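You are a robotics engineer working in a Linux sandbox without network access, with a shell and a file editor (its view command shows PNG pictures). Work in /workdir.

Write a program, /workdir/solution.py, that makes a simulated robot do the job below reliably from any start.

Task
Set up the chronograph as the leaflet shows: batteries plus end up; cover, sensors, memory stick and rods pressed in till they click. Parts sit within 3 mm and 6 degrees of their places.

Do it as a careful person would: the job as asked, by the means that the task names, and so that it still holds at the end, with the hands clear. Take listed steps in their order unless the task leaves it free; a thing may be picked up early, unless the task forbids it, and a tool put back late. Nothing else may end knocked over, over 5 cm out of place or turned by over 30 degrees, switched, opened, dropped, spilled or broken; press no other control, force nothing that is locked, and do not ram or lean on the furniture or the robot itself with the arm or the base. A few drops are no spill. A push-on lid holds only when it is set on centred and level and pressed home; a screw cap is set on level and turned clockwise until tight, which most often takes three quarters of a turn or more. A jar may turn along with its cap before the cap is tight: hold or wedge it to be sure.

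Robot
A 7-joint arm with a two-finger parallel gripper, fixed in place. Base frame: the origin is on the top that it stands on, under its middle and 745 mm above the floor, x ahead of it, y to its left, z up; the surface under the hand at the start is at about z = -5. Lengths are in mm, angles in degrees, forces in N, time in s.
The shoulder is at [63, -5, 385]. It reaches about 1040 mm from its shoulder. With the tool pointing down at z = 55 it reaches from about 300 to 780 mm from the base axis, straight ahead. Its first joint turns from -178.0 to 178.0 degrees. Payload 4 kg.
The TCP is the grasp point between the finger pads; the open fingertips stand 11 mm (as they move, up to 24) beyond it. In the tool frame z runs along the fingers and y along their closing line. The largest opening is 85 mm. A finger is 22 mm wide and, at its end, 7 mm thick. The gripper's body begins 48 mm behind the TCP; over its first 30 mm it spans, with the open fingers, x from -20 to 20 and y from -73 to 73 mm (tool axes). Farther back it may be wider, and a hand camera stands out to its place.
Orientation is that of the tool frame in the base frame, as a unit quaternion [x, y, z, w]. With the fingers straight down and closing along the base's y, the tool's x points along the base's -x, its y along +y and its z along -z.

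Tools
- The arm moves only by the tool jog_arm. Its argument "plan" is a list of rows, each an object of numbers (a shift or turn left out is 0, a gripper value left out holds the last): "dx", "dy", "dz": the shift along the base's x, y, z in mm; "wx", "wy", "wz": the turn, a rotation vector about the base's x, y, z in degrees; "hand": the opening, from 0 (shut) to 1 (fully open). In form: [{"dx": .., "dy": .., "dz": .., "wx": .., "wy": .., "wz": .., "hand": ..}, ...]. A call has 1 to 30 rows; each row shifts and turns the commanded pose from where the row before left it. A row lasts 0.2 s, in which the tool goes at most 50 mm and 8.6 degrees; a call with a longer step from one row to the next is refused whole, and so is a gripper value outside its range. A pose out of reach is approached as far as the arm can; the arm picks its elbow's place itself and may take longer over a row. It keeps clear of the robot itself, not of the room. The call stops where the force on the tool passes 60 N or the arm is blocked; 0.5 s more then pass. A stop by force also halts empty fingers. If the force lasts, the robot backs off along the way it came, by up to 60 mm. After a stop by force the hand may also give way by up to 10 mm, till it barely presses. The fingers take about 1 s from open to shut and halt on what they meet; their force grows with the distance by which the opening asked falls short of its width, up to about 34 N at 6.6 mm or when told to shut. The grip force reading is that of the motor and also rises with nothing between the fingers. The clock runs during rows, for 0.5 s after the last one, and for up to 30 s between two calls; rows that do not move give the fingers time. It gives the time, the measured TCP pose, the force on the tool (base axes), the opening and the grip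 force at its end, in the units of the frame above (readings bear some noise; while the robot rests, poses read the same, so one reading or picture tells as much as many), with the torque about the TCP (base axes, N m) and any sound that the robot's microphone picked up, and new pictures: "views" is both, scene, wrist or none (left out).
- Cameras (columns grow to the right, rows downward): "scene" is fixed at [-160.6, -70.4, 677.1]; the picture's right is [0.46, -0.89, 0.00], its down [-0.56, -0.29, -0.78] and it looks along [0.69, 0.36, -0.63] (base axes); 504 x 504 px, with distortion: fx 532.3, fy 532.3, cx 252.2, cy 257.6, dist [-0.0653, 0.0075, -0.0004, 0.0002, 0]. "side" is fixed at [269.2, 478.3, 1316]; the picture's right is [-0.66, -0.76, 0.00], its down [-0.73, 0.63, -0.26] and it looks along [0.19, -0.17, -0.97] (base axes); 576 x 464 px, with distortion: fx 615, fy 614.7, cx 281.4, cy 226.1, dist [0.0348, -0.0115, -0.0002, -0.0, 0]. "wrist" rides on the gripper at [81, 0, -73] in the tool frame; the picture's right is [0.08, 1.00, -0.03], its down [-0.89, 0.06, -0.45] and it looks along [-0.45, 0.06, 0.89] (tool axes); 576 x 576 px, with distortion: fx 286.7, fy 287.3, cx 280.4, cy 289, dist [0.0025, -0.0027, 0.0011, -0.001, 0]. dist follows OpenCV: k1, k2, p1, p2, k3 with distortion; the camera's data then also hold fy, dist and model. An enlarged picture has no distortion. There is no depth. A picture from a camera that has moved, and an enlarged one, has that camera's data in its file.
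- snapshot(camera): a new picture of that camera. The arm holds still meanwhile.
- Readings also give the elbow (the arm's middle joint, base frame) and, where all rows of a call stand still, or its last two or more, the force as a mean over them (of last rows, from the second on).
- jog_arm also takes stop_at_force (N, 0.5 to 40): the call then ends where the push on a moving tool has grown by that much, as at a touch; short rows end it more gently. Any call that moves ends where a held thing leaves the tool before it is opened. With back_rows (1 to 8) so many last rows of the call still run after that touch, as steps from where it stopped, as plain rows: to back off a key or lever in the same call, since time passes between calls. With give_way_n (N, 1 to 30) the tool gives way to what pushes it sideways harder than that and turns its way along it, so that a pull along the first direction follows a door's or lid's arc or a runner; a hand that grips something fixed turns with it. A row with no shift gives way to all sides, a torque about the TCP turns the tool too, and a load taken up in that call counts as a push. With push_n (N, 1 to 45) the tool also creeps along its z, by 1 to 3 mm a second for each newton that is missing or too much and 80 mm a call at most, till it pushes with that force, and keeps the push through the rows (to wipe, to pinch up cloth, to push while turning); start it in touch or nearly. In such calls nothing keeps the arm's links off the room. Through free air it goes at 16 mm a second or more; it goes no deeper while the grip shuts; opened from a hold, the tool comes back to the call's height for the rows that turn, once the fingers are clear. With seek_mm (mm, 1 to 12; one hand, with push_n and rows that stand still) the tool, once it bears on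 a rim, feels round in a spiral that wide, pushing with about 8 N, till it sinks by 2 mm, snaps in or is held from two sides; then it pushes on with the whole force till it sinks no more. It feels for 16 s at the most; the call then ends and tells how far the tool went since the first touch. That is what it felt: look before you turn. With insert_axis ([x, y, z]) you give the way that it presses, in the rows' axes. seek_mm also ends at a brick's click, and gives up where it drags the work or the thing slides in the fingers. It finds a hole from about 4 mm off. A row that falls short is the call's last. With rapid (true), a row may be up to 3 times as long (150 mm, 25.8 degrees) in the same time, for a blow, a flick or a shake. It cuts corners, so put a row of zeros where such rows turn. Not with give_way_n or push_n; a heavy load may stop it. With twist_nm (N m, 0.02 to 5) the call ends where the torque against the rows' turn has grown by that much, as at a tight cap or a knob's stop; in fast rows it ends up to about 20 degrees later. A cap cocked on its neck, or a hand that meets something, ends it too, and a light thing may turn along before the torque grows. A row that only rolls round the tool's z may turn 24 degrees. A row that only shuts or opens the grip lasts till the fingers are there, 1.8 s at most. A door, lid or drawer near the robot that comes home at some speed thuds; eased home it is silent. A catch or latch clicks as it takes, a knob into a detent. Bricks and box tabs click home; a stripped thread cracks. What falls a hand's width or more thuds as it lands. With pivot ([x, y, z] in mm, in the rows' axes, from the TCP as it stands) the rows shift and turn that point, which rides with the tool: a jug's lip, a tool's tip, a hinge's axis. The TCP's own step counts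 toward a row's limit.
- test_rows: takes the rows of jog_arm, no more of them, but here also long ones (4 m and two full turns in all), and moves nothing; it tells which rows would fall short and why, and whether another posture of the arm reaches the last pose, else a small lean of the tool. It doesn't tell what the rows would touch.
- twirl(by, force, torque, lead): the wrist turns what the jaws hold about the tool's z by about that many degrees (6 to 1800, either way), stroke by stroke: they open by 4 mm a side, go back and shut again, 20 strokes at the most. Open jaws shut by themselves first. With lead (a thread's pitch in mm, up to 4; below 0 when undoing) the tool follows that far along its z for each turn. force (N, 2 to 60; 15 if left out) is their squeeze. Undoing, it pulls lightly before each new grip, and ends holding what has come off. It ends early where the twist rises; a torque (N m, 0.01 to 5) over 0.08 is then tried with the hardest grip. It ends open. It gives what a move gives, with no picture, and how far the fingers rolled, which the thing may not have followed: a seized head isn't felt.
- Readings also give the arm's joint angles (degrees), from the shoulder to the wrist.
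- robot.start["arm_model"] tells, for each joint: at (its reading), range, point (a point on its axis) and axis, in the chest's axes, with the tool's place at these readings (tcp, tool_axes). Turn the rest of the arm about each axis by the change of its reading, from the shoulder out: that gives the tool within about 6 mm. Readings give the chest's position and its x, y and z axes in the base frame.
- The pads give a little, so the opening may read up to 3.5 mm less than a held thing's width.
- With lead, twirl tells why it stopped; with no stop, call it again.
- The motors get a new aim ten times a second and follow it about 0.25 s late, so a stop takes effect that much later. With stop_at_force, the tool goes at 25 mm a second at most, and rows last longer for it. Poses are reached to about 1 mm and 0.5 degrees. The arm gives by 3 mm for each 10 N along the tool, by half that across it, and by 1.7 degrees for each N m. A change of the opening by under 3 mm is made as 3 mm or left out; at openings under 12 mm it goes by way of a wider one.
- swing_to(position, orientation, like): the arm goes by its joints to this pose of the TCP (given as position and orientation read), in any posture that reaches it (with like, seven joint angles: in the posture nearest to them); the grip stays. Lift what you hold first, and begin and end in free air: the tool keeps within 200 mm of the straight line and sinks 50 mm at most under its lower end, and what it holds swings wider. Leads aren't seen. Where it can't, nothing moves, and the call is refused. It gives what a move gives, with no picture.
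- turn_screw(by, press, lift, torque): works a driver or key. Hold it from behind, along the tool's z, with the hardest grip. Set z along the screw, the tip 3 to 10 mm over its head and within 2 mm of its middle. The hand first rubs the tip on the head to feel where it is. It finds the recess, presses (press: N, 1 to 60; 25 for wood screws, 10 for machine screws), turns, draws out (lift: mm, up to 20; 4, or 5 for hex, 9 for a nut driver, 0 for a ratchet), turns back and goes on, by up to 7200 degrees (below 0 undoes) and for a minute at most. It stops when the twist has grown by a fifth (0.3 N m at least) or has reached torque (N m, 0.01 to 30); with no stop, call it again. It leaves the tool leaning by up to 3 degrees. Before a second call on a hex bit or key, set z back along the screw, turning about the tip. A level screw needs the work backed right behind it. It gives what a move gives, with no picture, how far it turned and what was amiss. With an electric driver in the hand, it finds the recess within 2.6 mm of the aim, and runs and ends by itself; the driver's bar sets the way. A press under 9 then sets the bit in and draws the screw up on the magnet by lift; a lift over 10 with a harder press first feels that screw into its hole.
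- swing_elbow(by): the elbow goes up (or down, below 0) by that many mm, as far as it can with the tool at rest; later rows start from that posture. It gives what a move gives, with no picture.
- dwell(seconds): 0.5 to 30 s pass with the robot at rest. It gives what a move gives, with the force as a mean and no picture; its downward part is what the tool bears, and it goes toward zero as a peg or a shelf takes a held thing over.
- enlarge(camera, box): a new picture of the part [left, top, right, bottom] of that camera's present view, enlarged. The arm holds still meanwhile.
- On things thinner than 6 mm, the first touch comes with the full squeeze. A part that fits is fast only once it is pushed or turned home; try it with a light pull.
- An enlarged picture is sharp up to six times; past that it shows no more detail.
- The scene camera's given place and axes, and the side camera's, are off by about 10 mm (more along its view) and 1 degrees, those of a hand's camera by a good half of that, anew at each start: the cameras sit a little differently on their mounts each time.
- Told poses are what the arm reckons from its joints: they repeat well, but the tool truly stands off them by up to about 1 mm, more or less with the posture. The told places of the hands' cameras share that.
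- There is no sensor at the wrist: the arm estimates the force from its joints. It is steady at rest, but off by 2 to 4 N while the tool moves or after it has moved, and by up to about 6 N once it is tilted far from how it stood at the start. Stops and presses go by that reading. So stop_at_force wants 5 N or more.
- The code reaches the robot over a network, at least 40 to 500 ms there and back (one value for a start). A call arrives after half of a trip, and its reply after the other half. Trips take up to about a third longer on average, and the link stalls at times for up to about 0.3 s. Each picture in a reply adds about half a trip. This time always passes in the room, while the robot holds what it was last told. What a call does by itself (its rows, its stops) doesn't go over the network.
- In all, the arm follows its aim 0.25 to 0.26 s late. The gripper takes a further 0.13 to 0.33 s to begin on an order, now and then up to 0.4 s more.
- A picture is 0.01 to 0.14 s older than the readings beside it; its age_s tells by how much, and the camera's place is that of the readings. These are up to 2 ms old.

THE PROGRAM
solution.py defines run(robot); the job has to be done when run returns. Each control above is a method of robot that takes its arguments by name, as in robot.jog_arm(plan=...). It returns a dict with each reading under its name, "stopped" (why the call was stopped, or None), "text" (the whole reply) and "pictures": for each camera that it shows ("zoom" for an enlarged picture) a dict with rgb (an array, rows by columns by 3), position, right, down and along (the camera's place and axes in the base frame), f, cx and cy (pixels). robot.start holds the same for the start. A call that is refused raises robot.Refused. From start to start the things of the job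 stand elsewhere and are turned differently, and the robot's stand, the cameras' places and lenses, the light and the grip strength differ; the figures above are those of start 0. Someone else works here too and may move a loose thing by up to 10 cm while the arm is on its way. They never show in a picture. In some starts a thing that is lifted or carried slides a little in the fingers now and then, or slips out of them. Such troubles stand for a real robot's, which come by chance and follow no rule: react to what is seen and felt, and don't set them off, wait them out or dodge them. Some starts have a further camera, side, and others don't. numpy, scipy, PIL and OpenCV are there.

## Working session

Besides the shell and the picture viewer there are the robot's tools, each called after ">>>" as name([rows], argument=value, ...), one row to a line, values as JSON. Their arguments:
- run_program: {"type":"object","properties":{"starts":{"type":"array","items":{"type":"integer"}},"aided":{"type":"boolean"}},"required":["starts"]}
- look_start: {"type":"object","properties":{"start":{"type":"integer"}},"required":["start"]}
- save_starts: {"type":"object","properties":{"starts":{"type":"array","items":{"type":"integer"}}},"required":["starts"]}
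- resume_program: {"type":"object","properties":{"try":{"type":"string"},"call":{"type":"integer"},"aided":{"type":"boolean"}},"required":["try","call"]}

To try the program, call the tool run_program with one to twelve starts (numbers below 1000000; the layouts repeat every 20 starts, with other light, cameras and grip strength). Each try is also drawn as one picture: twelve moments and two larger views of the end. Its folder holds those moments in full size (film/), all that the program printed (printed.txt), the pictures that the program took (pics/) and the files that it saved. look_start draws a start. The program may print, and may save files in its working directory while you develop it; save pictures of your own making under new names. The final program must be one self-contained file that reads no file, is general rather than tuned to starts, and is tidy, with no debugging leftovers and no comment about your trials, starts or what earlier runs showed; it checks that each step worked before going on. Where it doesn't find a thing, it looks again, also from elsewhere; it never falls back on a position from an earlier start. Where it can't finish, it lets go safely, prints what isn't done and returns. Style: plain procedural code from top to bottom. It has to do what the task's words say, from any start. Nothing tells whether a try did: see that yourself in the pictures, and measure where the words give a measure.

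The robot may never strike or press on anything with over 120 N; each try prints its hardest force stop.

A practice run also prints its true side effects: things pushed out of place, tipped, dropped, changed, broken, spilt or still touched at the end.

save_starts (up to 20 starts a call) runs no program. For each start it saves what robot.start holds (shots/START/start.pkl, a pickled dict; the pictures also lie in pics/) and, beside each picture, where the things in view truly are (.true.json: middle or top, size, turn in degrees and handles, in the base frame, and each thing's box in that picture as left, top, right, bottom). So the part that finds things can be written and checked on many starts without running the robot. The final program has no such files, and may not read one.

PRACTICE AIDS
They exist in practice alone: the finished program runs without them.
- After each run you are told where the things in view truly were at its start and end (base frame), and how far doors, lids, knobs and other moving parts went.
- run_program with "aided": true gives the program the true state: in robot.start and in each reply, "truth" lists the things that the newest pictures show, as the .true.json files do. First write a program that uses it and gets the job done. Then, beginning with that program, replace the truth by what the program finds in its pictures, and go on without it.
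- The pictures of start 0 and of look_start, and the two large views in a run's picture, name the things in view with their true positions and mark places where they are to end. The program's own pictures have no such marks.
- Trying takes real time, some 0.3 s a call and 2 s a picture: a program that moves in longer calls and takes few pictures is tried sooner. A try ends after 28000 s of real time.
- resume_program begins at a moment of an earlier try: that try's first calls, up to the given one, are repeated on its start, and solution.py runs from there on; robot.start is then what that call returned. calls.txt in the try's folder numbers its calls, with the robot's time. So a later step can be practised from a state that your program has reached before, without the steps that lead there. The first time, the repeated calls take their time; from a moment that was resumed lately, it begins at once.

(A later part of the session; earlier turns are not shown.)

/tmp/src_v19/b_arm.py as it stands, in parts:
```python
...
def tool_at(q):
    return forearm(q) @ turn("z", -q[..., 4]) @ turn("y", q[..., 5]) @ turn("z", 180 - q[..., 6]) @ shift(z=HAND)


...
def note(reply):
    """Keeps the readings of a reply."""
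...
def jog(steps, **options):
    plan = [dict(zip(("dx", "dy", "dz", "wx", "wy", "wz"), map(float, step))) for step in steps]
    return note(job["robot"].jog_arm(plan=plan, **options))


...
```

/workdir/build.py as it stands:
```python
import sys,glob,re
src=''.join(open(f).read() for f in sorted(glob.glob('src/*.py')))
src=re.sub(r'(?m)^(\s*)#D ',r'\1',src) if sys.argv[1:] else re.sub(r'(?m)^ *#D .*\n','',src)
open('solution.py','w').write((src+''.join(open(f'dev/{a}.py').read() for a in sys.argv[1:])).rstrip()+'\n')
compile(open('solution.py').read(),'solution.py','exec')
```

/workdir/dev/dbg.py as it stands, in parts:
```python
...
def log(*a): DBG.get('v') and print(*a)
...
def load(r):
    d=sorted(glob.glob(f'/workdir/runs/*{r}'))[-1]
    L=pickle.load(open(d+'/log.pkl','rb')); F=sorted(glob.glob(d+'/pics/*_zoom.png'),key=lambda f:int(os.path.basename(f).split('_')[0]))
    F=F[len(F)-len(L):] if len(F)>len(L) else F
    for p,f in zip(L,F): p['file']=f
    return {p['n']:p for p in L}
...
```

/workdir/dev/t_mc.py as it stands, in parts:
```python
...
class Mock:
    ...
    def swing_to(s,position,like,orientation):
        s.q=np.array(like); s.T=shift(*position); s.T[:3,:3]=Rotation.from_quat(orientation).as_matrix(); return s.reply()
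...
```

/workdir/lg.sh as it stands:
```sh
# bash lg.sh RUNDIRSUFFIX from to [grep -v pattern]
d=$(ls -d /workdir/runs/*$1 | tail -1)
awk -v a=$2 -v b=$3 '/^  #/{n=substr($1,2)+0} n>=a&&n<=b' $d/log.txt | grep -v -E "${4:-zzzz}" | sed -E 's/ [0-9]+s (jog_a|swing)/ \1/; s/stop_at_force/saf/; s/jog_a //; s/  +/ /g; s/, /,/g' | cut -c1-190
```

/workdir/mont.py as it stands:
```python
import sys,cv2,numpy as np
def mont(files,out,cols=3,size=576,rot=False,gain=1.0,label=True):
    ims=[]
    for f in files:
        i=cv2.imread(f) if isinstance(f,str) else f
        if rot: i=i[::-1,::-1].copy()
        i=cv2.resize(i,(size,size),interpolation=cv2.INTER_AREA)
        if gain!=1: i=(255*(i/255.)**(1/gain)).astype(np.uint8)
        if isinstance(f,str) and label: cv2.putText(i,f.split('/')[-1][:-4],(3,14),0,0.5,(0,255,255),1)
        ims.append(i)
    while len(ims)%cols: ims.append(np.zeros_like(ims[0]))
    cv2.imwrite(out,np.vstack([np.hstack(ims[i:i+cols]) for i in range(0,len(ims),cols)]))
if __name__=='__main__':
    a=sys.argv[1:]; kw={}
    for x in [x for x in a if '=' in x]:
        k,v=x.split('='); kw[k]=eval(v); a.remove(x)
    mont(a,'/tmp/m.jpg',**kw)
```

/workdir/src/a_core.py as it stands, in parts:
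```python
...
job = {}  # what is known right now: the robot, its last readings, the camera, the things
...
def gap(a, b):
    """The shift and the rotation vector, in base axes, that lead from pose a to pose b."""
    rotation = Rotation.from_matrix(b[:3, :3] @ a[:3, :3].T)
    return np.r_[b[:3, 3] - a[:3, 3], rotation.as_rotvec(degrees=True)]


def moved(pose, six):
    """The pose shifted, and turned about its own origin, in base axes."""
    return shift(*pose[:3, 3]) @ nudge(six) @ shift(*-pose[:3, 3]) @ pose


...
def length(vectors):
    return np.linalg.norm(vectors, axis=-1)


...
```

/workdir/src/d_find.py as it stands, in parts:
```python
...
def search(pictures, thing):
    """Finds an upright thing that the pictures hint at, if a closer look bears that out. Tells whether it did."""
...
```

```bash
cd /workdir && bash sd.sh 027 700
```

```text
--- 027_start43: Not done: cover, green sensor, red sensor, stick, rod, rod, rod, rod, screen, screen
|bat#60(1.7) .46 #73 STOP the held thing left the tool L#79.0 L#87.4 up(-1,0,0)f0 |bat#87(24.5) .4 !put_aside 48 [ref10 nor4] L#121.48 up(0,0,1)f0 |bat#121(1.7) .44 P1 .48 OK
|bat#151(1.8) .42 #160 STOP the held thing left the tool L#166.48 up(0,0,1)f0 |bat#166(1.8) .43 !DROP battery [538 29 82] L#185.41 up(-1,0,0)f0 L#191.38 up(-1,0,0)f0 |bat#191(1.8) .44 !put_aside 48 L#212.49 up(0,0,1)f0 |bat#212(24.8) .39 !put_aside 48 L#236.45 up(0,0,1)f0 |bat#236(1.8) .44 P3 .5 OK
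|cov#292(2.1) .66 !grasp failed L#305.61 up(0,0,1)f0 L#311.63 up(0,0,1)f-2 |cov#311(3.2) .52 [ref12 nor4] !put_aside 48 [ref36 nor12] !put_aside 48 [ref36 nor12] !MOUNT FAILED
!put_aside 48 [ref36 nor12] !put_aside 48 [ref36 nor12] !put_aside 48 [ref36 nor12] !put_aside 48 [ref36 nor12] real 909 cpu 128
|bat(1.9) .47 P2 .48
--- 027_start46: The chronograph is set up.
|bat#67(2.2) .34 !DROP battery [436 396 233] L#89.0 L#97.45 up(-1,0,0)f0 |bat#97(22.3) .49 !put_aside 48 L#120.4 up(-1,0,0)f0 |bat#120(23.6) .31 L#133.4 up(-1,0,0)f0 |bat#133(23.6) .32 !put_aside 48 [ref1 nor0] L#164.41 up(0,0,1)f0 |bat#164(2.1) .34 P1 .53 OK
|bat#195(3.9) .02 L#205.41 up(-1,0,0)f0 L#211.41 up(-1,0,0)f0 |bat#211(23.7) .42 !put_aside 48 L#238.47 up(0,0,1)f0 |bat#238(3.8) .35 P2 .53 OK
|bat#268(2.3) .42 !DROP battery [184 263 112 ] L#287.0 L#295.42 up(-1,0,0)f38 |bat#295(24.5) .45 !put_aside 48 [ref3 nor1] L#325.43 up(0,0,1)f0 |bat#325(2.3) .36 P1 .46 OK
|cov#354(6.1) .53 !DROP cover [203 153 82] L#373.53 up(0,-1,-0)f-0 L#379.47 up(0,1,0)f0 |cov#379(22.1) .58 !grasp failed L#393.42 up(0,1,0)f0 |cov#393(22.1) .6 !put_aside 48 L#416.53 up(0,1,0)f0 |cov#416(23.8) .55 !put_aside 48 [ref1 nor0] L#442.6 up(1,0,0)f-0 |cov#442(10.8) .58 [ref6 nor2] !put_aside 48 [ref18 nor12] !put_aside 48 [ref35 nor11] L#496.61 up(1,0,0)f-0 |cov#496(10.7) .57 [ref6 nor2] !put_aside 48 [ref8 nor2] L#532.66 up(0,0,1)f0 |cov#532(5.4) .64 P0 OK
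|red#597(2.8) .0 L#607.57 up(0,0,1)f0 L#615.58 up(0,0,1)f0 |red#615(2.8) .61 P30 OK
|sti#650(2.9) .5 !DROP stick [589 199 96 ] L#678.47 up(-1,0,0)f26 |rod#678(2.1) .4 !put_aside 48 !DROP rod [512 249 162] !put_aside 48 L#704.54 up(-1,0,0)f26 L#710.57 up(-1,0,0)f26 |rod#710(2.1) .36 !put_aside 48 !DROP rod [533 115 127] !put_aside 48 #723 STOP the held thing left the tool L#737.16 up(-1,0,0)f0 L#743.2 up(-1,0,0)f5 L#749.25 up(-1,0,-0)f1 L#755.2 up(0,0,1)f-1 L#761.29 up(0,0,1)f3 L#767.38 up(0,0,1)f-0 |sti#767(10.4) .62 [ref0 nor2] s OK
|rod#793(18.3) .6 !put_aside 48 L#815.55 up(-1,0,0)f0 |rod#815(8.9) .53 P33 OK
|rod#886(2.1) .42 !DROP rod [249 404 154] L#913.21 up(-1,0,-0)f33 L#919.2 up(-1,0,-0)f28 L#925.26 up(-1,0,0)f26 |rod#925() L#931.22 up(-1,0,0.1)f25 [ref0 nor1] L#947.08 L#953.36 up(0,0,1)f-0 |rod#953(2.1) .41 P34 OK
|gre(1.7) .5 P36 |rod(1.7) .37 P31 |rod(1.7) .36 P33 |scr(2.4) .65 P0 .59 |scr(1.9) .65 P2 .55 real 2312 cpu 284
--- 027_start49: The chronograph is set up.
|bat#60(4.8) .37 !DROP battery [ 700 -127 191] L#82.0 L#90.36 up(-1,0,0)f0 |bat#90(1.7) .38 !put_aside 48 L#112.49 up(0,0,1)f0 |bat#112(23.8) .39 !put_aside 48 [ref15 nor5] L#146.52 up(0,0,1)f0 |bat#146(1.7) .47 P1 .49 OK
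|gre#260(3.7) .58 !DROP green sensor [551 -41 7 L#279.0 L#287.39 up(-1,0,0)f0 |gre#287(24.6) .51 !put_aside 48 L#314.58 up(0,0,1)f0 |gre#314(4.0) .62 P34 OK
|red#349(6.4) .54 !DROP red sensor [ 793 -168 1 L#370.48 up(-1,0,0)f0 L#376.56 up(0,0,-1)f-2 |red#376(21.7) .59 !put_aside 48 L#398.53 up(0,0,-1)f0 |red#398(25.3) .62 !put_aside 48 L#420.45 up(-1,0,0)f0 |red#420(24.1) .58 !put_aside 48 L#449.6 up(0,0,1)f0 |red#449(1.6) .63 P23 OK
|sti#482(5.0) .56 !DROP stick [ 647 -309 233] L#511.51 up(0,0,1)f23 |sti#511(3.8) .36 P10 OK
|rod#612(1.7) .42 !DROP rod [ 509 -131 145] L#639.4 up(0,0,1)f-0 L#645.38 up(0,0,1)f-0 |rod#645(1.6) .35 P29 OK
|rod#679(1.7) .38 !DROP rod [498 -49 146] L#706.26 up(-1,0,0.1)f19 L#712.2 up(-1,0,0)f24 L#718.26 up(0,0,1)f34 L#724.43 up(0,0,1)f34 |rod#724(1.6) .37 P14 OK
|scr#785(1.8) .65 s P1 .53 .57 .66 .16 !NOT SEATED s |scr#827(1.8) .55 P0 .48 OK
|bat(1.7) .45 P1 .49 |bat(1.9) .45 P2 .47 |cov(1.8) .67 P14 |rod(3.4) .39 P21 |rod(2.6) .36 P29 |scr(4.7) .63 P2 .51 real 1553 cpu 138
--- 027_start56: The chronograph is set up.
|bat#97(3.3) .47 !DROP battery [735 389 104] L#117.43 up(-1,0,0)f0 L#123.39 up(-1,0,0)f0 |bat#123(22.2) .32 L#133.36 up(-1,0,0)f0 |bat#133(22.2) .33 !put_aside 48 L#156.43 up(-1,0,0)f0 |bat#156(23.8) .36 !put_aside 48 [ref1 nor0] L#187.47 up(0,0,1)f-0 |bat#187(1.6) .45 P1 .51 OK
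|bat#216(1.7) .45 !DROP battery [684 75 158] L#237.33 up(-1,0,0)f0 L#244.38 up(-1,0,0)f0 |bat#244(18.1) .4 !put_aside 48 L#266.43 up(-1,0,0)f0 |bat#266(23.7) .36 !put_aside 48 L#291.47 up(0,0,1)f-0 |bat#291(1.7) .47 P0 .45 OK
|bat#320(1.8) .48 !DROP battery [503 260 68] L#339.45 up(-1,0,0)f0 L#345.4 up(-1,0,0)f0 |bat#345(26.9) .37 !put_aside 48 L#367.36 up(-1,0,0)f0 |bat#367(23.7) .31 L#381.38 up(-1,0,0)f0 |bat#381(23.7) .31 !put_aside 48 L#408.47 up(0,0,1)f-0 |bat#408(1.8) .47 P1 .43 OK
|gre#469(2.8) .43 !DROP green sensor [805 145 1 L#489.51 up(0,0,1)f0 L#495.49 up(0,0,1)f0 |gre#495(2.8) .42 P32 OK
|red#531(6.8) .46 !DROP red sensor [674 405 140 L#551.0 L#559.45 up(-1,0,0)f0 |red#559(20.7) .53 !put_aside 48 L#584.4 up(-1,0,0)f0 |red#584(23.7) .53 !put_aside 48 L#611.18 up(0,0,1)f0 L#620.46 up(-1,0,0)f0 |red#620(18.1) .4 !put_aside 48 L#640.43 up(-1,0,0)f0 |red#640(23.5) .53 !put_aside 48 [ref9 nor4] L#673.46 up(0,0,1)f0 |red#673(1.7) .6 P36 OK
|sti#709(5.2) .52 !DROP stick [735 165 100] |sti#727(5.2) .49 s OK
|rod#772(1.7) .33 !DROP rod [245 352 152 ] L#801.25 up(-1,0.1,0.2)f6 L#807.21 up(-0.9,0.1,0.3)f-5 L#813.09 L#819.07 L#843.12 L#849.21 up(-1,0,0)f29 L#855.16 up(-1,0,0)f26 L#887.09 L#894.17 up(-1,0,0.1)f2 L#900.16 up(-1,0,0.1)f0 [ref0 nor2] L#912.12 L#944.14 L#950.16 up(-1,0,-0)f30 L#956.2 up(-1,0,0)f29 L#962.05 |rod#962(1.7) .33 !DROP rod [456 359 150 ] L#989.07 L#995.11 L#1001.17 up(-1,0,0)f-0 L#1007.07 L#1033.13 L#1039.33 up(0,0,1)f-0 L#1045.4 up(0,0,1)f-0 |rod#1045(1.7) .32 P11 OK
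|rod#1078(1.7) .02 L#1087.06 L#1095.18 up(-1,0,0.1)f18 L#1101.29 up(-1,0,0)f26 |rod#1101() L#1107.2 up(-1,0,0)f26 L#1115.07 L#1121.24 up(-1,0,0)f0 L#1127.14 L#1134.24 up(-0.9,0,0.3)f11 L#1140.19 up(-0.9,0,0.3)f10 L#1164.22 up(-1,0,-0.1)f15 L#1170.09 L#1176.1 L#1182.26 up(-1,0,0.1)f27 L#1188.38 up(-0.9,0.1,0.3)f2 |rod#1188(19.2) .44 !put_aside 48 L#1209.38 up(-1,0,0)f0 |rod#1209(8.8) .4 [ref30 nor12] !put_aside 48 [ref17 nor12] !put_aside 48 L#1263.39 up(-1,0,0)f0 |rod#1263(8.7) .38 [ref29 nor12] !put_aside 48 [ref34 nor12] !put_aside 48 L#1321.4 up(-1,0,0)f0 |rod#1321(8.7) .4 OK
|rod#1345(1.7) .31 !DROP rod [673 169 141 ] #1359 STOP the held thing left the tool L#1375.39 up(-1,0,0)f0 |rod#1375(18.1) .48 !put_aside 48 L#1396.45 up(-1,0,0)f0 |rod#1396(8.8) .57 [ref36 nor12] !put_aside 48 [ref36 nor12] !put_aside 48 [ref0 nor3] L#1450.47 up(-1,0,0)f0 |rod#1450(8.8) [ref0 nor4] .3 L#1468.47 up(-1,0,0)f0 |rod#1468(8.8) .56 [ref36 nor12] !put_aside 48 [ref36 nor12] !put_aside 48 [ref0 nor3] L#1505.46 up(-1,0,0)f0 |rod#1505(8.8) [ref0 nor4] .28 L#1522.47 up(-1,0,0)f0 |rod#1522(8.8) .55 [ref36 nor12] !put_aside 48 [ref36 nor12] !put_aside 48 [ref0 nor3] L#1590.46 up(-1,0,0)f0 |rod#1590(8.8) [ref0 nor4] .28 L#1607.45 up(-1,0,0)f0 |rod#1607(8.8) .57 [ref15 nor5] s P0X P1X !NO
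|cov(2.0) .57 P18 |rod(1.7) .33 |scr(1.7) .65 P0 .49 |scr(1.7) .62 P2 .45 real 4246 cpu 743
```

```bash
cd /workdir && bash lg.sh 027_start43 292 326 "pic look|no route" | awk '/REFUSED/{r++; if(r>3) next} !/REFUSED/{r=0} {print}' | cut -c1-170 | head -70; grep -h REFUSED runs/027*/log.txt | sed 's/\[.*//; s/[0-9]\+/N/g' | sort | uniq -c
```

```text
 #292 pic close_look/sits_right
close_look battery 0.48 [ 0.44 0.93 0. 0. 0. -0. ]
SEATED battery
== fetch cover (0,22) [2.1,2.2,2.6]
 #293 d=[0,0,0] -> [417.3,111.2,130.0] F [1.4,1.0,-3.0] w 46.0
 #294 swing -> [422.1,-77.3,94.9] F [2.0,0.7,-2.7] w 46.0 q [-12 41 1 122 -3 18 -55]
 #295 pic close_look/fetch
close_look cover 0.66 [-0.42 -1.4 0. 0. 0. -0.1 ]
 #296 saf=12 d=[-0.5,-1.6,-42.5] -> [421.4,-79.0,52.8] F [0.5,0.0,-1.3] w 46.0
 #297 saf=12 d=[0.3,0.5,-16.7] -> [421.9,-78.1,48.2] F [0.4,1.6,1.6] w 46.0 stopped in row 7: touch
!! grasp failed 46.0 33.29394715502087
 #298 d=[0,0,0] -> [421.7,-78.3,48.2] F [0.4,1.5,1.4] w 46.0
 #299 d=[0.0,-0.2,46.9] -> [421.3,-79.2,94.8] F [-1.0,1.2,-2.0] w 46.0
!! find_again cover
 #300 swing -> [460.5,-123.8,280.7] F [1.2,0.1,-1.4] w 46.0 q [-17 23 0 103 0 54 -12]
 #302 swing -> [441.1,45.4,256.5] F [1.1,-1.0,-1.4] w 46.0 q [ 17 24 -1 109 18 53 60]
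 #304 swing -> [363.3,-90.1,280.5] F [-0.9,3.9,-1.6] w 46.0 q [ -16 11 0 120 0 48 -133]
lie_of cover 0.61 [376.43 -50.41 12.24] up [0. 0. 1.] foot 0.0
 #306 swing -> [357.5,-106.5,280.6] F [1.6,1.1,-1.2] w 46.0 q [-19 11 1 120 0 49 -70]
 #308 swing -> [421.6,-11.2,280.8] F [-0.5,-0.1,-1.9] w 46.0 q [ -3 16 -2 113 1 51 61]
 #310 swing -> [225.2,66.9,345.6] F [-0.8,2.0,0.7] w 46.0 q [ 47 -19 0 135 17 62 95]
lie_of cover 0.63 [376.49 -50.24 10.56] up [ 0. -0.01 1. ] foot -2.1
== fetch cover (0,22) [3.2,3.2,3.5]
 #312 d=[0,0,0] -> [225.4,67.0,345.6] F [-0.8,1.9,0.7] w 46.0
 #313 swing -> [471.8,14.5,268.2] F [-1.5,-0.2,-0.5] w 46.0 q [ 35 14 22 134 61 15 53]
 #314 swing -> [375.1,-50.9,92.9] F [0.2,1.2,-1.3] w 46.0 q [ 20 45 42 133 107 -30 10]
 #315 pic close_look/fetch
close_look cover 0.52 [-0.52 0.27 -0. -0. 0. -0. ]
 #316 saf=12 d=[0.2,0.6,-42.5] -> [375.2,-49.6,51.1] F [-0.4,1.0,-0.9] w 46.0
 #317 saf=12 d=[0.5,-0.6,-16.7] -> [376.4,-51.0,33.6] F [-0.3,-0.3,0.0] w 46.0
 #318 saf=12 d=[-0.6,0.9,-5.2] -> [375.9,-50.0,29.0] F [-0.4,-0.1,-0.2] w 46.0
creep err [ 0.11 0.11 0.63 -0.01 -0.15 -0.02]
 #319 d=[0,0,0] -> [376.1,-50.0,29.2] F [-0.8,0.3,2.2] w 33.3
 #320 saf=35 d=[0.0,0.0,8.0] -> [375.7,-50.0,36.7] F [1.0,-0.9,-1.8] w 33.3
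 #321 d=[-0.5,-0.3,40.0] -> [375.2,-50.4,76.9] F [1.6,0.8,-0.8] w 33.3
 #322 pic check_in_hand/bring
 first 0.97 [-0.05 0.22 -0.01 0.09 -0.11 0.41 -2.34 -0.5 ]
in_hand cover 0.97 [-0.04 0.25 -2.35 0.09 -0.11 0.41] 2.5
 REFUSED swing_to it found no way there; nothing moved [ 19.4 38.73 21.22 127.52 55.3 -1.82 -16.71] [491.29 -31.09 124.79]
 #323 swing -> [374.8,-51.2,117.5] F [-0.5,2.0,-1.8] w 33.3 q [ 22 41 45 132 116 -32 2]
 REFUSED swing_to it found no way there; nothing moved [ 20.83 33.98 0. 123.12 0.47 23.04 -53.62] [393.39 126.87 134.5 ]
 #324 swing -> [375.4,-50.9,207.1] F [0.8,2.4,-2.6] w 33.3 q [ 36 31 64 128 138 -45 -16]
 REFUSED swing_to it found no way there; nothing moved [ 28.47 29.61 31.9 124.85 68.93 -7.28 -34.7 ] [565.77 -2.87 221.72]
 REFUSED swing_to it found no way there; nothing moved [ 28.26 32.42 31.9 125.87 68.51 -11.26 55.88] [553.99 10.52 196.04]
 REFUSED swing_to it found no way there; nothing moved [ 28.23 29.51 31.9 125.08 68.56 -7.56 55.85] [564.43 -3.73 221.46]
 #325 swing -> [376.3,-50.5,297.6] F [1.0,-1.1,-1.0] w 33.3 q [ 43 15 66 120 162 -54 -40]
 REFUSED swing_to it found no way there; nothing moved [ 31.91 21.52 32.75 120.95 80.71 -12.29 43.57] [607.75 63.76 309.21]
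 #326 swing -> [597.0,80.8,280.3] F [-1.5,-0.3,0.6] w 33.3 q [ 30 24 30 122 79 -15 -44]
 REFUSED swing_to it found no way there; nothing moved [ 20.83 33.98 0. 123.12 0.47 23.04 -53.62] [393.39 126.87 134.5 ]
 REFUSED swing_to it found no way there; nothing moved [ 20.9 28.24 0. 121.44 0.36 30.47 -53.56] [393.55 127.34 174.5 ]
 REFUSED swing_to it found no way there; nothing moved [ -5.27 13.71 -15. 112.56 6.99 15.34 31.67] [597. 80.33 369.9 ]
!! put_aside 48 [0. 0. 1.] 0.0
 REFUSED swing_to it found no way there; nothing moved [-7.93 51.18 0. 95.74 0.4 32.98 7.99] [555.12 -69.17 75.52]
    682    REFUSED swing_to it found no way there; nothing moved 
```

```bash
cd /workdir && cat > dev/t_ref.py <<'E'
exec(open('/workdir/dev/dbg.py').read())
import re
D=[]
for f in sorted(glob.glob('/workdir/runs/0[12][0-9]*/log.txt')):
    q=None; held=False; seen=set()
    for l in open(f):
        if l.startswith('in_hand') or 'stop_at_force=35' in l: held=True
        if l.startswith(('SEATED','aside','!! dropped','touch ','== fetch')) : held=False
        if 'REFUSED' in l and q is not None:
            m=re.search(r'\[(.*?)\]',l)
            if m and len(m[1].split())==7:
                g=np.array(m[1].split(),float); k=(tuple(q),tuple(g.round()))
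                if k not in seen: seen.add(k); D.append((0,held,q,g,f[14:25],n))
        elif l.startswith('  #'):
            n=l.split()[0]
            m=re.search(r' swing .* q \[(.*?)\]',l)
            if m:
                g=np.array(m[1].split(),float)
                if q is not None: D.append((1,held,q,g,f[14:25],n))
                q=g
            elif 'jog_a' in l and 'd=[0, 0, 0]' not in l: q=None
def feat(a,b):
    Q=np.linspace(a,b,41); T=tool_at(Q); w=gap(T[0],T[-1])
    S=[moved(T[0],w*s) for s in np.linspace(0,1,41)]
    tilt=np.degrees(np.arccos(-T[:,2,2].clip(-1,1)))
    up=lambda i:np.degrees(np.arccos((T[:,2,:3]@T[i,2,:3]).clip(-1,1)))
    return [max(length(t[:3,3]-s[:3,3]) for t,s in zip(T,S)),T[[0,-1],2,3].min()-T[:,2,3].min(),tilt[0],tilt[-1],tilt.max(),np.minimum(up(0),up(-1)).max(),up(0).max(),up(0)[-1],np.abs(Q[:,5]).min()]
if __name__=='__main__':
    F=np.array([feat(d[2],d[3]) for d in D]); ok=np.array([d[0] for d in D])>0; H=np.array([d[1] for d in D])
    pickle.dump((D,F),open('/tmp/ref.pkl','wb'))
    print('bulge sink tilt0 tilt1 tiltmax offboth offstart endchange minq6')
    for name,m in (('ok held',ok&H),('ref held',~ok&H),('ok empty',ok&~H),('ref empty',~ok&~H)):
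        print(name,m.sum()); m.any() and print(np.percentile(F[m],[0,10,50,90,99,100],axis=0).round())
E
python3 dev/t_ref.py
```

```text
bulge sink tilt0 tilt1 tiltmax offboth offstart endchange minq6
ok held 1034
[[  0.   0.   0.   0.   0.   0.   0.   0.   0.]
 [  0.   0.   0.   0.   0.   0.   0.   0.  16.]
 [  3.   0.   9.   9.  10.   0.   1.   1.  41.]
 [ 63.   0.  56.  56.  56.  16.  31.  29.  62.]
 [111.  14.  99.  99. 122.  34.  62.  62.  89.]
 [128.  26. 133. 133. 133.  60.  95.  95. 104.]]
ref held 611
[[  1.   0.   0.   0.   0.   0.   0.   0.   0.]
 [  1.   0.   0.   0.   1.   0.   0.   0.   0.]
 [ 50.   0.  44.  39.  45.  15.  26.  23.   1.]
 [109.   0.  83.  82.  92.  30.  57.  57.  34.]
 [127.  21. 132. 107. 133.  50.  91.  91.  43.]
 [131.  27. 133. 154. 155.  53. 101. 101.  62.]]
ok empty 3822
[[  0.   0.   0.   0.   0.   0.   0.   0.   0.]
 [  1.   0.   0.   0.   0.   0.   0.   0.  31.]
 [ 11.   0.   1.   1.  11.   1.   1.   1.  54.]
 [ 51.   0.  26.  26.  26.  13.  22.  22.  86.]
 [103.  14.  45.  45.  46.  30.  54.  54.  90.]
 [134.  28.  86.  86.  86.  44.  67.  67. 115.]]
ref empty 16
[[  1.   0.   1.   0.   1.   0.   0.   0.  36.]
 [  1.   0.   7.   8.   8.   0.   0.   0.  38.]
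 [  3.   0.  12.   8.  12.   0.   1.   1.  48.]
 [ 49.   0.  28.  26.  30.   4.   6.   4.  98.]
 [ 70.   6.  30.  26.  30.   8.   9.   7. 111.]
 [ 74.   6.  30.  26.  30.   9.   9.   7. 111.]]
```

```bash
cd /workdir && cat > /tmp/r2.py <<'E'
exec(open('/workdir/dev/dbg.py').read())
D,F=pickle.load(open('/tmp/ref.pkl','rb')); ok=np.array([d[0] for d in D])>0; H=np.array([d[1] for d in D])
cross=np.array([d[2][5]*d[3][5]<0 for d in D]); ex=F[:,6]-F[:,7]
for nm,x in(('offboth',F[:,5]),('excess',ex)):
  for c in(False,True):
    print(nm,'cross',c,[(lo,int((m&ok).sum()),int((m&~ok).sum())) for lo,hi in zip([-1,2,5,8,11,15,20,25,35],[2,5,8,11,15,20,25,35,999]) for m in [H&(cross==c)&(x>=lo)&(x<hi)]])
r=np.random.default_rng(0)
def show(m,k):
    for i in r.permutation(np.flatnonzero(m))[:k]: print(D[i][4],D[i][5],D[i][2].round().astype(int),D[i][3].round().astype(int),F[i].round().astype(int),tool_at(D[i][3])[:3,3].round())
print('refused small'); show(H&~ok&(F[:,5]<3),12); print('ok big'); show(H&ok&(ex>20),8); print('refused empty'); show(~H&~ok,6)
E
python3 /tmp/r2.py | sed -E 's/ +/ /g'
```

```text
offboth cross False [(-1, 807, 207), (2, 38, 2), (5, 36, 1), (8, 18, 2), (11, 18, 9), (15, 25, 5), (20, 29, 17), (25, 22, 7), (35, 9, 3)]
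offboth cross True [(-1, 2, 0), (2, 0, 3), (5, 0, 21), (8, 1, 25), (11, 1, 33), (15, 8, 69), (20, 12, 60), (25, 8, 117), (35, 0, 30)]
excess cross False [(-1, 959, 244), (2, 23, 2), (5, 7, 2), (8, 5, 2), (11, 4, 2), (15, 3, 0), (20, 0, 0), (25, 1, 1), (35, 0, 0)]
excess cross True [(-1, 32, 298), (2, 0, 19), (5, 0, 23), (8, 0, 5), (11, 0, 5), (15, 0, 5), (20, 0, 3), (25, 0, 0), (35, 0, 0)]
refused small
017_start25 #441 [ 74 17 -30 123 12 43 -11] [ 87 20 -15 126 9 34 37] [ 1 0 0 0 1 0 0 0 34] [ 9. 310. 211.]
017_start25 #400 [ 73 17 -32 123 13 43 -12] [ 87 20 -15 126 9 34 -8] [ 2 0 0 0 0 0 0 0 34] [ 9. 310. 210.]
017_start25 #576 [ 75 17 -30 123 12 43 4] [ 87 20 -15 127 9 34 7] [ 1 0 0 0 0 0 0 0 34] [ 9. 310. 210.]
017_start25 #450 [ 74 17 -30 123 12 43 -41] [ 87 20 -15 127 9 34 -23] [ 1 0 0 0 1 0 0 0 34] [ 9. 309. 211.]
017_start25 #336 [ 77 8 -17 124 -2 58 -22] [ 81 19 -15 131 1 40 -25] [ 3 0 10 10 10 0 0 0 40] [ 27. 238. 210.]
017_start25 #387 [ 74 17 -31 123 13 43 33] [ 87 20 -15 126 9 34 37] [ 2 0 0 0 0 0 0 0 34] [ 8. 310. 210.]
017_start25 #521 [ 74 17 -31 123 12 43 19] [ 87 21 -15 126 9 34 68] [ 1 0 1 0 1 0 0 0 34] [ 8. 310. 210.]
017_start25 #562 [ 62 15 -45 118 13 52 2] [ 87 20 -15 127 9 34 7] [ 4 0 0 0 1 1 1 0 34] [ 9. 310. 210.]
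017_start25 #627 [ 74 17 -30 123 12 43 -40] [ 87 20 -15 126 9 34 -36] [ 1 0 0 0 1 0 0 0 34] [ 9. 310. 210.]
017_start25 #446 [ 61 14 -45 119 13 52 -27] [ 87 20 -15 127 9 34 -23] [ 4 0 0 0 1 1 1 1 34] [ 9. 309. 211.]
017_start25 #561 [ 74 17 -31 123 13 43 2] [ 87 20 -15 127 9 34 7] [ 2 0 0 0 0 0 0 0 34] [ 9. 310. 210.]
017_start25 #500 [ 74 17 -30 123 12 43 5] [ 87 20 -15 127 9 34 38] [ 1 0 0 0 1 0 0 0 34] [ 9. 310. 210.]
ok big
019_start29 #231 [ -28 56 0 42 -26 57 -131] [13 51 -1 92 30 66 30] [101 8 35 36 36 34 34 2 57] [477. -40. 149.]
refused empty
017_start25 #36 [ 77 12 -4 125 11 47 -122] [ 80 17 0 128 12 38 -123] [ 1 0 8 8 8 0 0 0 38] [148. 273. 221.]
011_start21 #65 [-21 12 -3 63 -30 110 96] [ 30 10 0 36 -37 136 81] [ 50 0 30 26 30 2 4 4 110] [216. 242. 740.]
011_start21 #40 [ 82 30 -30 106 4 57 -52] [ 72 19 -45 80 1 95 -56] [17 0 15 15 15 0 1 0 57] [-75. 337. 465.]
017_start25 #35 [ 78 8 -1 120 7 58 -137] [ 80 17 0 128 12 38 -123] [ 4 0 8 8 8 0 0 0 38] [148. 273. 221.]
011_start21 #110 [-20 12 -2 63 -30 111 97] [ 30 10 0 36 -37 136 81] [ 49 0 30 26 30 2 4 4 111] [216. 242. 740.]
017_start25 #33 [ 78 12 -13 133 31 36 -100] [ 80 18 0 127 9 41 -140] [ 5 0 15 8 15 4 7 7 36] [141. 269. 221.]
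```

```bash
cd /workdir && cat > /tmp/r3.py <<'E'
exec(open('/workdir/dev/dbg.py').read())
D,F=pickle.load(open('/tmp/ref.pkl','rb')); ok=np.array([d[0] for d in D])>0; H=np.array([d[1] and d[4]>'018' for d in D])
cross=np.array([d[2][5]*d[3][5]<0 for d in D])
def dev(a,b):
    T=tool_at(np.linspace(a,b,21)); w=gap(T[0],T[-1]); S=np.array([moved(T[0],w*s) for s in np.linspace(0,1,21)])
    return np.degrees(np.arccos((T[:,2,:3]*S[:,2,:3]).sum(1).clip(-1,1))).max()
x=np.array([dev(d[2],d[3]) if h else 0 for d,h in zip(D,H)])
for c in(False,True):
    print('cross',c,[(lo,int((m&ok).sum()),int((m&~ok).sum())) for lo,hi in zip([-1,2,5,8,11,15,20,25,35],[2,5,8,11,15,20,25,35,999]) for m in [H&(cross==c)&(x>=lo)&(x<hi)]])
r=np.random.default_rng(0)
def show(m,k):
    for i in r.permutation(np.flatnonzero(m))[:k]: print(D[i][4][:3]+D[i][4][-2:],D[i][5],D[i][2].round().astype(int),D[i][3].round().astype(int),round(x[i]),F[i,[0,2,3]].round())
print('ok cross'); show(H&ok&cross,9); print('ref cross small'); show(H&~ok&cross&(x<4),9); print('ref same'); show(H&~ok&~cross,12)
E
python3 /tmp/r3.py | sed -E 's/ +/ /g'; grep -n "" runs/027_start43/calls.txt | sed -n '324,330p' | cut -c1-120
```

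```text
cross False [(-1, 592, 6), (2, 68, 12), (5, 26, 13), (8, 22, 4), (11, 10, 2), (15, 8, 7), (20, 1, 1), (25, 1, 0), (35, 1, 3)]
cross True [(-1, 8, 14), (2, 11, 58), (5, 6, 84), (8, 5, 98), (11, 1, 69), (15, 0, 27), (20, 0, 8), (25, 0, 0), (35, 0, 0)]
ok cross
02133 #169 [-17 48 14 136 132 -63 12] [ 16 41 7 124 58 4 -5] 8 [82. 58. 15.]
02234 #877 [-52 35 -16 132 70 -30 -15] [ 4 39 -8 114 55 19 10] 2 [29. 44. 19.]
02749 #388 [-20 20 -14 114 4 17 4] [ -9 50 0 122 11 -22 -2] 0 [18. 30. 30.]
02746 #518 [ 2 2 -38 119 -148 -31 62] [ -16 27 -16 122 -113 8 27] 3 [42. 35. 38.]
02234 #545 [-18 50 1 105 49 16 -5] [-31 39 -1 137 109 -51 -5] 9 [86. 19. 50.]
02133 #254 [ 38 40 -13 136 74 -36 -2] [ 43 38 -7 125 26 18 -10] 6 [63. 45. 4.]
02756 #1334 [ 23 35 2 132 -63 -37 16] [ 12 41 1 113 -53 17 -10] 3 [27. 45. 20.]
02237 #281 [ 48 54 0 89 -12 38 3] [ 43 37 1 126 -21 -18 10] 3 [25. 7. 35.]
02749 #134 [ 53 14 67 131 143 -24 -62] [ 58 59 -1 130 98 46 -11] 6 [90. 23. 45.]
ref cross small
02749 #127 [-37 53 14 112 92 -56 -23] [ 14 43 15 108 64 6 12] 3 [47. 46. 32.]
02756 #1485 [-49 17 1 131 111 -49 -43] [ 18 33 8 114 76 4 2] 2 [56. 45. 34.]
02756 #653 [-20 21 0 137 74 -34 -31] [ 49 63 15 104 57 38 26] 2 [62. 45. 45.]
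02756 #1277 [ 32 28 2 136 -76 -38 22] [ 9 35 -6 123 -60 7 -8] 2 [22. 45. 20.]
02756 #1276 [ 29 35 2 132 -70 -38 17] [ 15 38 1 111 -55 19 -12] 4 [32. 45. 24.]
02756 #1538 [-43 20 1 131 103 -44 -40] [ 21 34 8 114 71 6 3] 1 [49. 45. 32.]
02756 #1490 [ 62 10 66 125 142 -16 -55] [ 51 25 46 104 103 14 -52] 3 [28. 38. 68.]
02756 #1428 [ 59 13 31 79 142 -22 -62] [ 48 27 19 69 103 9 -57] 3 [35. 71. 89.]
02756 #1622 [-30 29 -1 127 86 -37 -35] [ 21 42 -1 103 63 20 3] 2 [47. 45. 31.]
ref same
02749 #128 [-48 23 16 129 116 -59 -34] [ 8 39 15 118 78 -6 -1] 2 [46. 45. 26.]
02756 #1624 [-45 13 16 130 118 -58 -45] [ 18 31 15 114 81 -3 1] 2 [61. 45. 36.]
02743 #103 [ 23 1 -19 79 -137 -88 108] [ -9 25 -9 87 -85 -8 41] 14 [90. 44. 68.]
02756 #1285 [ 68 -1 -20 115 -110 -56 66] [ 72 -3 -15 99 -120 -62 85] 0 [ 3. 61. 61.]
02756 #1294 [ 68 -5 -21 105 -119 -62 80] [ 13 19 -11 112 -91 -5 29] 5 [78. 61. 49.]
02756 #1432 [ 26 -2 8 70 150 -47 -66] [ 36 24 11 89 102 -2 -15] 7 [63. 71. 66.]
02749 #126 [-36 58 15 106 91 -56 -24] [ 22 44 15 118 63 -1 0] 1 [50. 45. 21.]
02743 #324 [ 36 31 64 128 138 -45 -16] [ 28 32 32 126 69 -11 56] 8 [44. 1. 30.]
02756 #1566 [ 56 -1 18 20 145 -35 -80] [ 49 15 17 27 113 0 -49] 4 [ 35. 129. 138.]
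02756 #1285 [ 68 -1 -20 115 -110 -56 66] [ 26 23 -18 109 -75 -1 13] 6 [53. 61. 50.]
02756 #1552 [ 23 14 37 24 145 -61 -131] [ 51 32 26 62 94 -5 -42] 6 [77. 85. 88.]
02756 #1562 [ 54 13 44 19 147 -68 -107] [ 46 20 33 37 116 -29 -73] 3 [ 33. 83. 105.]
324:324 854.6 s swing_to
325:325 858.3 s swing_to
326:326 864.1 s swing_to
327:327 868.8 s swing_to
328:328 870.8 s swing_to
329:329 874.9 s swing_to
330:330 989.8 s jog_arm
```

```bash
cd /workdir && cat > dev/exp6.py <<'E'

def follow(q):
    poses=tool_at(np.linspace(job['joints'],q,int(np.abs(q-job['joints']).sum()/2.5)+2))
    steps=[gap(a,b) for a,b in zip(poses,poses[1:])]
    for i in range(0,len(steps),30):
        r=jog(steps[i:i+30]); print('   ',job['joints'].round(),r['stopped'])
        if r['stopped']: break
    print('follow ->',gap(job['tool'],tool_at(q)).round(1))
def tr(q):
    q=np.array(q,float); p=tool_at(q)
    try: note(job['robot'].swing_to(position=p[:3,3].tolist(),like=q.tolist(),orientation=Rotation.from_matrix(p[:3,:3]).as_quat().tolist())); print('ok',q,job['joints'].round())
    except job['robot'].Refused: print('refused',q); follow(q)
def run(robot):
    np.set_printoptions(suppress=True)
    job.update(robot=robot,clicks=0,held=None); note(robot.start); print(job['joints'])
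    tr([0,15,0,120,0,45,-53])
    tr([43,15,66,120,162,-54,-40])
    tr([0,10,0,100,90,-40,0])
    tr([0,10,0,100,90,40,0])
    tr([0,10,0,100,0,40,0])
    tr([0,10,0,100,0,-30,0])
    tr([0,10,0,100,60,-30,0])
    tr([20,10,0,100,40,30,0])
E
python3 build.py exp6
```

```text
(no output)
```

>>> resume_program(try="027_start43", call=325)

```text
start 43: the program ran to its end; ended at 895 s after 8 calls; force stops 0; side effects: none; picture: runs/028_start43/film.png
truly, at the start (base frame, mm): chronograph base middle [381.0, 109.0, 16.0], turned -33.0 degrees; battery middle [513.0, -21.0, 21.0], turned 141.0 degrees; battery middle [720.0, -290.0, 21.0], turned -13.0 degrees; battery middle [585.0, -41.0, 21.0], turned -67.0 degrees; light screen middle [778.0, -250.0, 4.0], turned -111.0 degrees; light screen middle [445.0, -217.0, 4.0], turned -33.0 degrees; green sensor middle [776.0, 52.0, 11.0], turned 13.0 degrees; red sensor middle [597.0, -376.0, 11.0], turned -177.0 degrees; battery cover middle [422.0, -78.0, 12.0], turned -71.0 degrees; memory stick middle [658.0, -251.0, 30.0], turned 149.0 degrees; screen rod middle [615.0, -221.0, 70.0], turned -109.0 degrees; screen rod middle [645.0, -178.0, 70.0], turned 28.0 degrees; screen rod middle [675.0, -135.0, 70.0], turned -57.0 degrees; screen rod middle [705.0, -93.0, 70.0], turned 106.0 degrees; chronograph leaflet middle [581.0, 197.0, 125.0], turned -31.0 degrees; reducer ring middle [211.0, 225.0, 6.0], turned -141.0 degrees
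truly, at the end (base frame, mm): chronograph base middle [381.0, 110.0, 16.0], turned -33.0 degrees; battery middle [417.0, 112.0, 32.0], turned 124.0 degrees; battery middle [368.0, 143.0, 32.0], turned -126.0 degrees; battery middle [554.0, 2.0, 4.0], turned 34.0 degrees; light screen middle [778.0, -250.0, 4.0], turned -111.0 degrees; light screen middle [445.0, -217.0, 4.0], turned -33.0 degrees; green sensor middle [776.0, 52.0, 11.0], turned 13.0 degrees; red sensor middle [597.0, -376.0, 11.0], turned -177.0 degrees; battery cover middle [435.0, -75.0, 12.0], turned -76.0 degrees; memory stick middle [658.0, -251.0, 30.0], turned 149.0 degrees; screen rod middle [615.0, -221.0, 70.0], turned -109.0 degrees; screen rod middle [645.0, -178.0, 70.0], turned 28.0 degrees; screen rod middle [675.0, -135.0, 70.0], turned -57.0 degrees; screen rod middle [705.0, -93.0, 70.0], turned 106.0 degrees; chronograph leaflet middle [581.0, 197.0, 125.0], turned -31.0 degrees
truly, parts that move: blind slat turns from -2 (shut) to 82 (open) degrees: 0 at the start, 0 to 0 on the way, 0 at the end
[ 43.   14.7  64.8 120.2 162.  -54.  -41.1]
ok [  0.  15.   0. 120.   0.  45. -53.] [  2.  15.   2. 120.  -0.  44. -52.]
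ok [ 43.  15.  66. 120. 162. -54. -40.] [ 43.  15.  66. 120. 162. -54. -40.]
ok [  0.  10.   0. 100.  90. -40.   0.] [  1.  10.   1. 100.  90. -40.  -0.]
ok [  0.  10.   0. 100.  90.  40.   0.] [  2.  10.   3. 100.  89.  40.   0.]
ok [  0.  10.   0. 100.   0.  40.   0.] [ -1.  10.  -1. 100.   1.  40.  -1.]
ok [  0.  10.   0. 100.   0. -30.   0.] [  1.  10.   1. 100.   0. -30.  -0.]
ok [  0.  10.   0. 100.  60. -30.   0.] [ -1.  10.  -1. 100.  60. -30.   0.]
ok [ 20.  10.   0. 100.  40.  30.   0.] [ 17.  10.  -3. 100.  41.  30.  -0.]
```

```bash
cd /workdir && bash lg.sh 023_start42 65 69 | cut -c1-120; sed -i 's/    tr(\[0,15,0,120,0,45,-53\])/    glide(shift(-100,0,200)@job["tool"]); tr([0,15,0,120,0,45,-53])/' dev/exp6.py && python3 build.py exp6
```

```text
 #65 saf=12 d=[3.9,-1.8,-43.4] -> [778.1,-132.8,76.8] F [-1.7,-0.2,0.0] w 26.0
 #66 saf=12 d=[1.4,0.2,-15.2] -> [779.8,-132.8,61.3] F [-0.9,-0.8,0.3] w 26.0
 #67 saf=12 d=[0.2,0.0,-5.7] -> [780.1,-132.5,56.2] F [-1.3,-0.4,0.1] w 26.0
creep err [ 0.09 0.26 0.63 0.06 -0.09 0.27]
 #68 d=[0,0,0] -> [780.1,-132.5,56.2] F [-1.3,-0.4,0.2] w 13.3
 #69 saf=35 d=[0.0,0.0,8.0] -> [779.8,-132.5,64.0] F [-1.3,0.2,-0.9] w 13.3
```

>>> resume_program(try="023_start42", call=70)

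```text
start 42: the program ran to its end; ended at 305 s after 23 calls; force stops 0; side effects: cg cell0 is still touched; picture: runs/029_start42/film.png
truly, at the start (base frame, mm): chronograph base middle [327.0, 184.0, 18.0], turned -31.0 degrees; battery middle [782.0, -133.0, 22.0], turned 141.0 degrees; battery middle [661.0, -71.0, 22.0], turned 5.0 degrees; battery middle [445.0, -30.0, 22.0], turned -27.0 degrees; light screen middle [581.0, 113.0, 5.0], turned 48.0 degrees; light screen middle [486.0, -50.0, 5.0], turned -46.0 degrees; green sensor middle [609.0, -12.0, 13.0], turned 139.0 degrees; red sensor middle [674.0, -266.0, 13.0], turned -5.0 degrees; battery cover middle [179.0, -13.0, 13.0], turned -84.0 degrees; memory stick middle [555.0, -290.0, 31.0], turned 155.0 degrees; screen rod middle [507.0, -267.0, 71.0], turned 75.0 degrees; screen rod middle [529.0, -221.0, 71.0], turned 145.0 degrees; screen rod middle [551.0, -174.0, 71.0], turned -28.0 degrees; screen rod middle [573.0, -128.0, 71.0], turned 72.0 degrees; chronograph parts block middle [564.0, -209.0, 10.0], turned -25.0 degrees; blind slat middle [593.0, -612.0, 389.0], turned to 0.0 degrees (shut -2.0, open 82.0)
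truly, at the end (base frame, mm): chronograph base middle [327.0, 184.0, 18.0], turned -31.0 degrees; battery middle [663.0, 103.0, 466.0], turned -161.0 degrees; battery middle [661.0, -71.0, 22.0], turned 5.0 degrees; battery middle [445.0, -30.0, 22.0], turned -27.0 degrees; light screen middle [581.0, 113.0, 5.0], turned 48.0 degrees; light screen middle [486.0, -50.0, 5.0], turned -46.0 degrees; green sensor middle [609.0, -12.0, 13.0], turned 139.0 degrees; red sensor middle [674.0, -266.0, 13.0], turned -5.0 degrees; battery cover middle [179.0, -13.0, 13.0], turned -84.0 degrees; memory stick middle [555.0, -290.0, 31.0], turned 155.0 degrees; screen rod middle [507.0, -267.0, 71.0], turned 75.0 degrees; screen rod middle [529.0, -221.0, 71.0], turned 145.0 degrees; screen rod middle [551.0, -174.0, 71.0], turned -28.0 degrees; screen rod middle [573.0, -128.0, 71.0], turned 72.0 degrees; chronograph leaflet middle [596.0, 272.0, 125.0], turned -33.0 degrees
truly, parts that move: blind slat turns from -2 (shut) to 82 (open) degrees: 0 at the start, 0 to 0 on the way, 0 at the end
[-10.   72.7   1.5  35.2  -1.3  67.   -3.9]
ok [  0.  15.   0. 120.   0.  45. -53.] [  1.  15.   2. 120.  -1.  45. -52.]
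refused [ 43.  15.  66. 120. 162. -54. -40.]
    [  8.  15.  12. 120.  34.  26. -52.] None
    [ 17.  15.  26. 120.  68.   6. -52.] None
    [ 24.  15.  38. 120.  96. -12. -46.] None
    [ 28.  14.  45. 120. 130. -31. -45.] None
    [ 33.  12.  52. 120. 164. -50. -46.] None
    [ 33.  12.  52. 120. 167. -53. -47.] None
follow -> [-0.7 -0.5 -0.7 -0.1 -0.  -0. ]
ok [  0.  10.   0. 100.  90. -40.   0.] [  3.  10.   3. 100.  89. -41.   1.]
refused [  0.  10.   0. 100.  90.  40.   0.]
    [ 60.  25.  84. 101. 125.  -7. -50.] None
    [ 59.  39. 101. 101. 124. -14. -58.] None
follow -> [-0.3 -0.7 -0.3 -0.4 -0.2 -0. ]
refused [  0.  10.   0. 100.   0.  40.   0.]
    [ 48.  32.  81. 101. 113.  -3. -57.] None
    [ 43.  35.  77. 101. 105.  -4. -67.] None
    [ 44.  44.  89. 101. 108. -22. -92.] None
    [  47.   46.   95.  101.  115.  -39. -112.] None
    [  53.   42.   97.  101.  120.  -55. -124.] None
    [  60.   36.   98.  102.  122.  -65. -130.] None
follow -> [ 0.7  0.5 -0.7 -0.1 -0.1 -0. ]
ok [  0.  10.   0. 100.   0. -30.   0.] [  2.  10.   2. 100.  -0. -30.  -0.]
ok [  0.  10.   0. 100.  60. -30.   0.] [ -1.  10.  -1. 100.  61. -30.  -1.]
ok [ 20.  10.   0. 100.  40.  30.   0.] [ 19.  10.  -1. 100.  41.  30.  -1.]
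```

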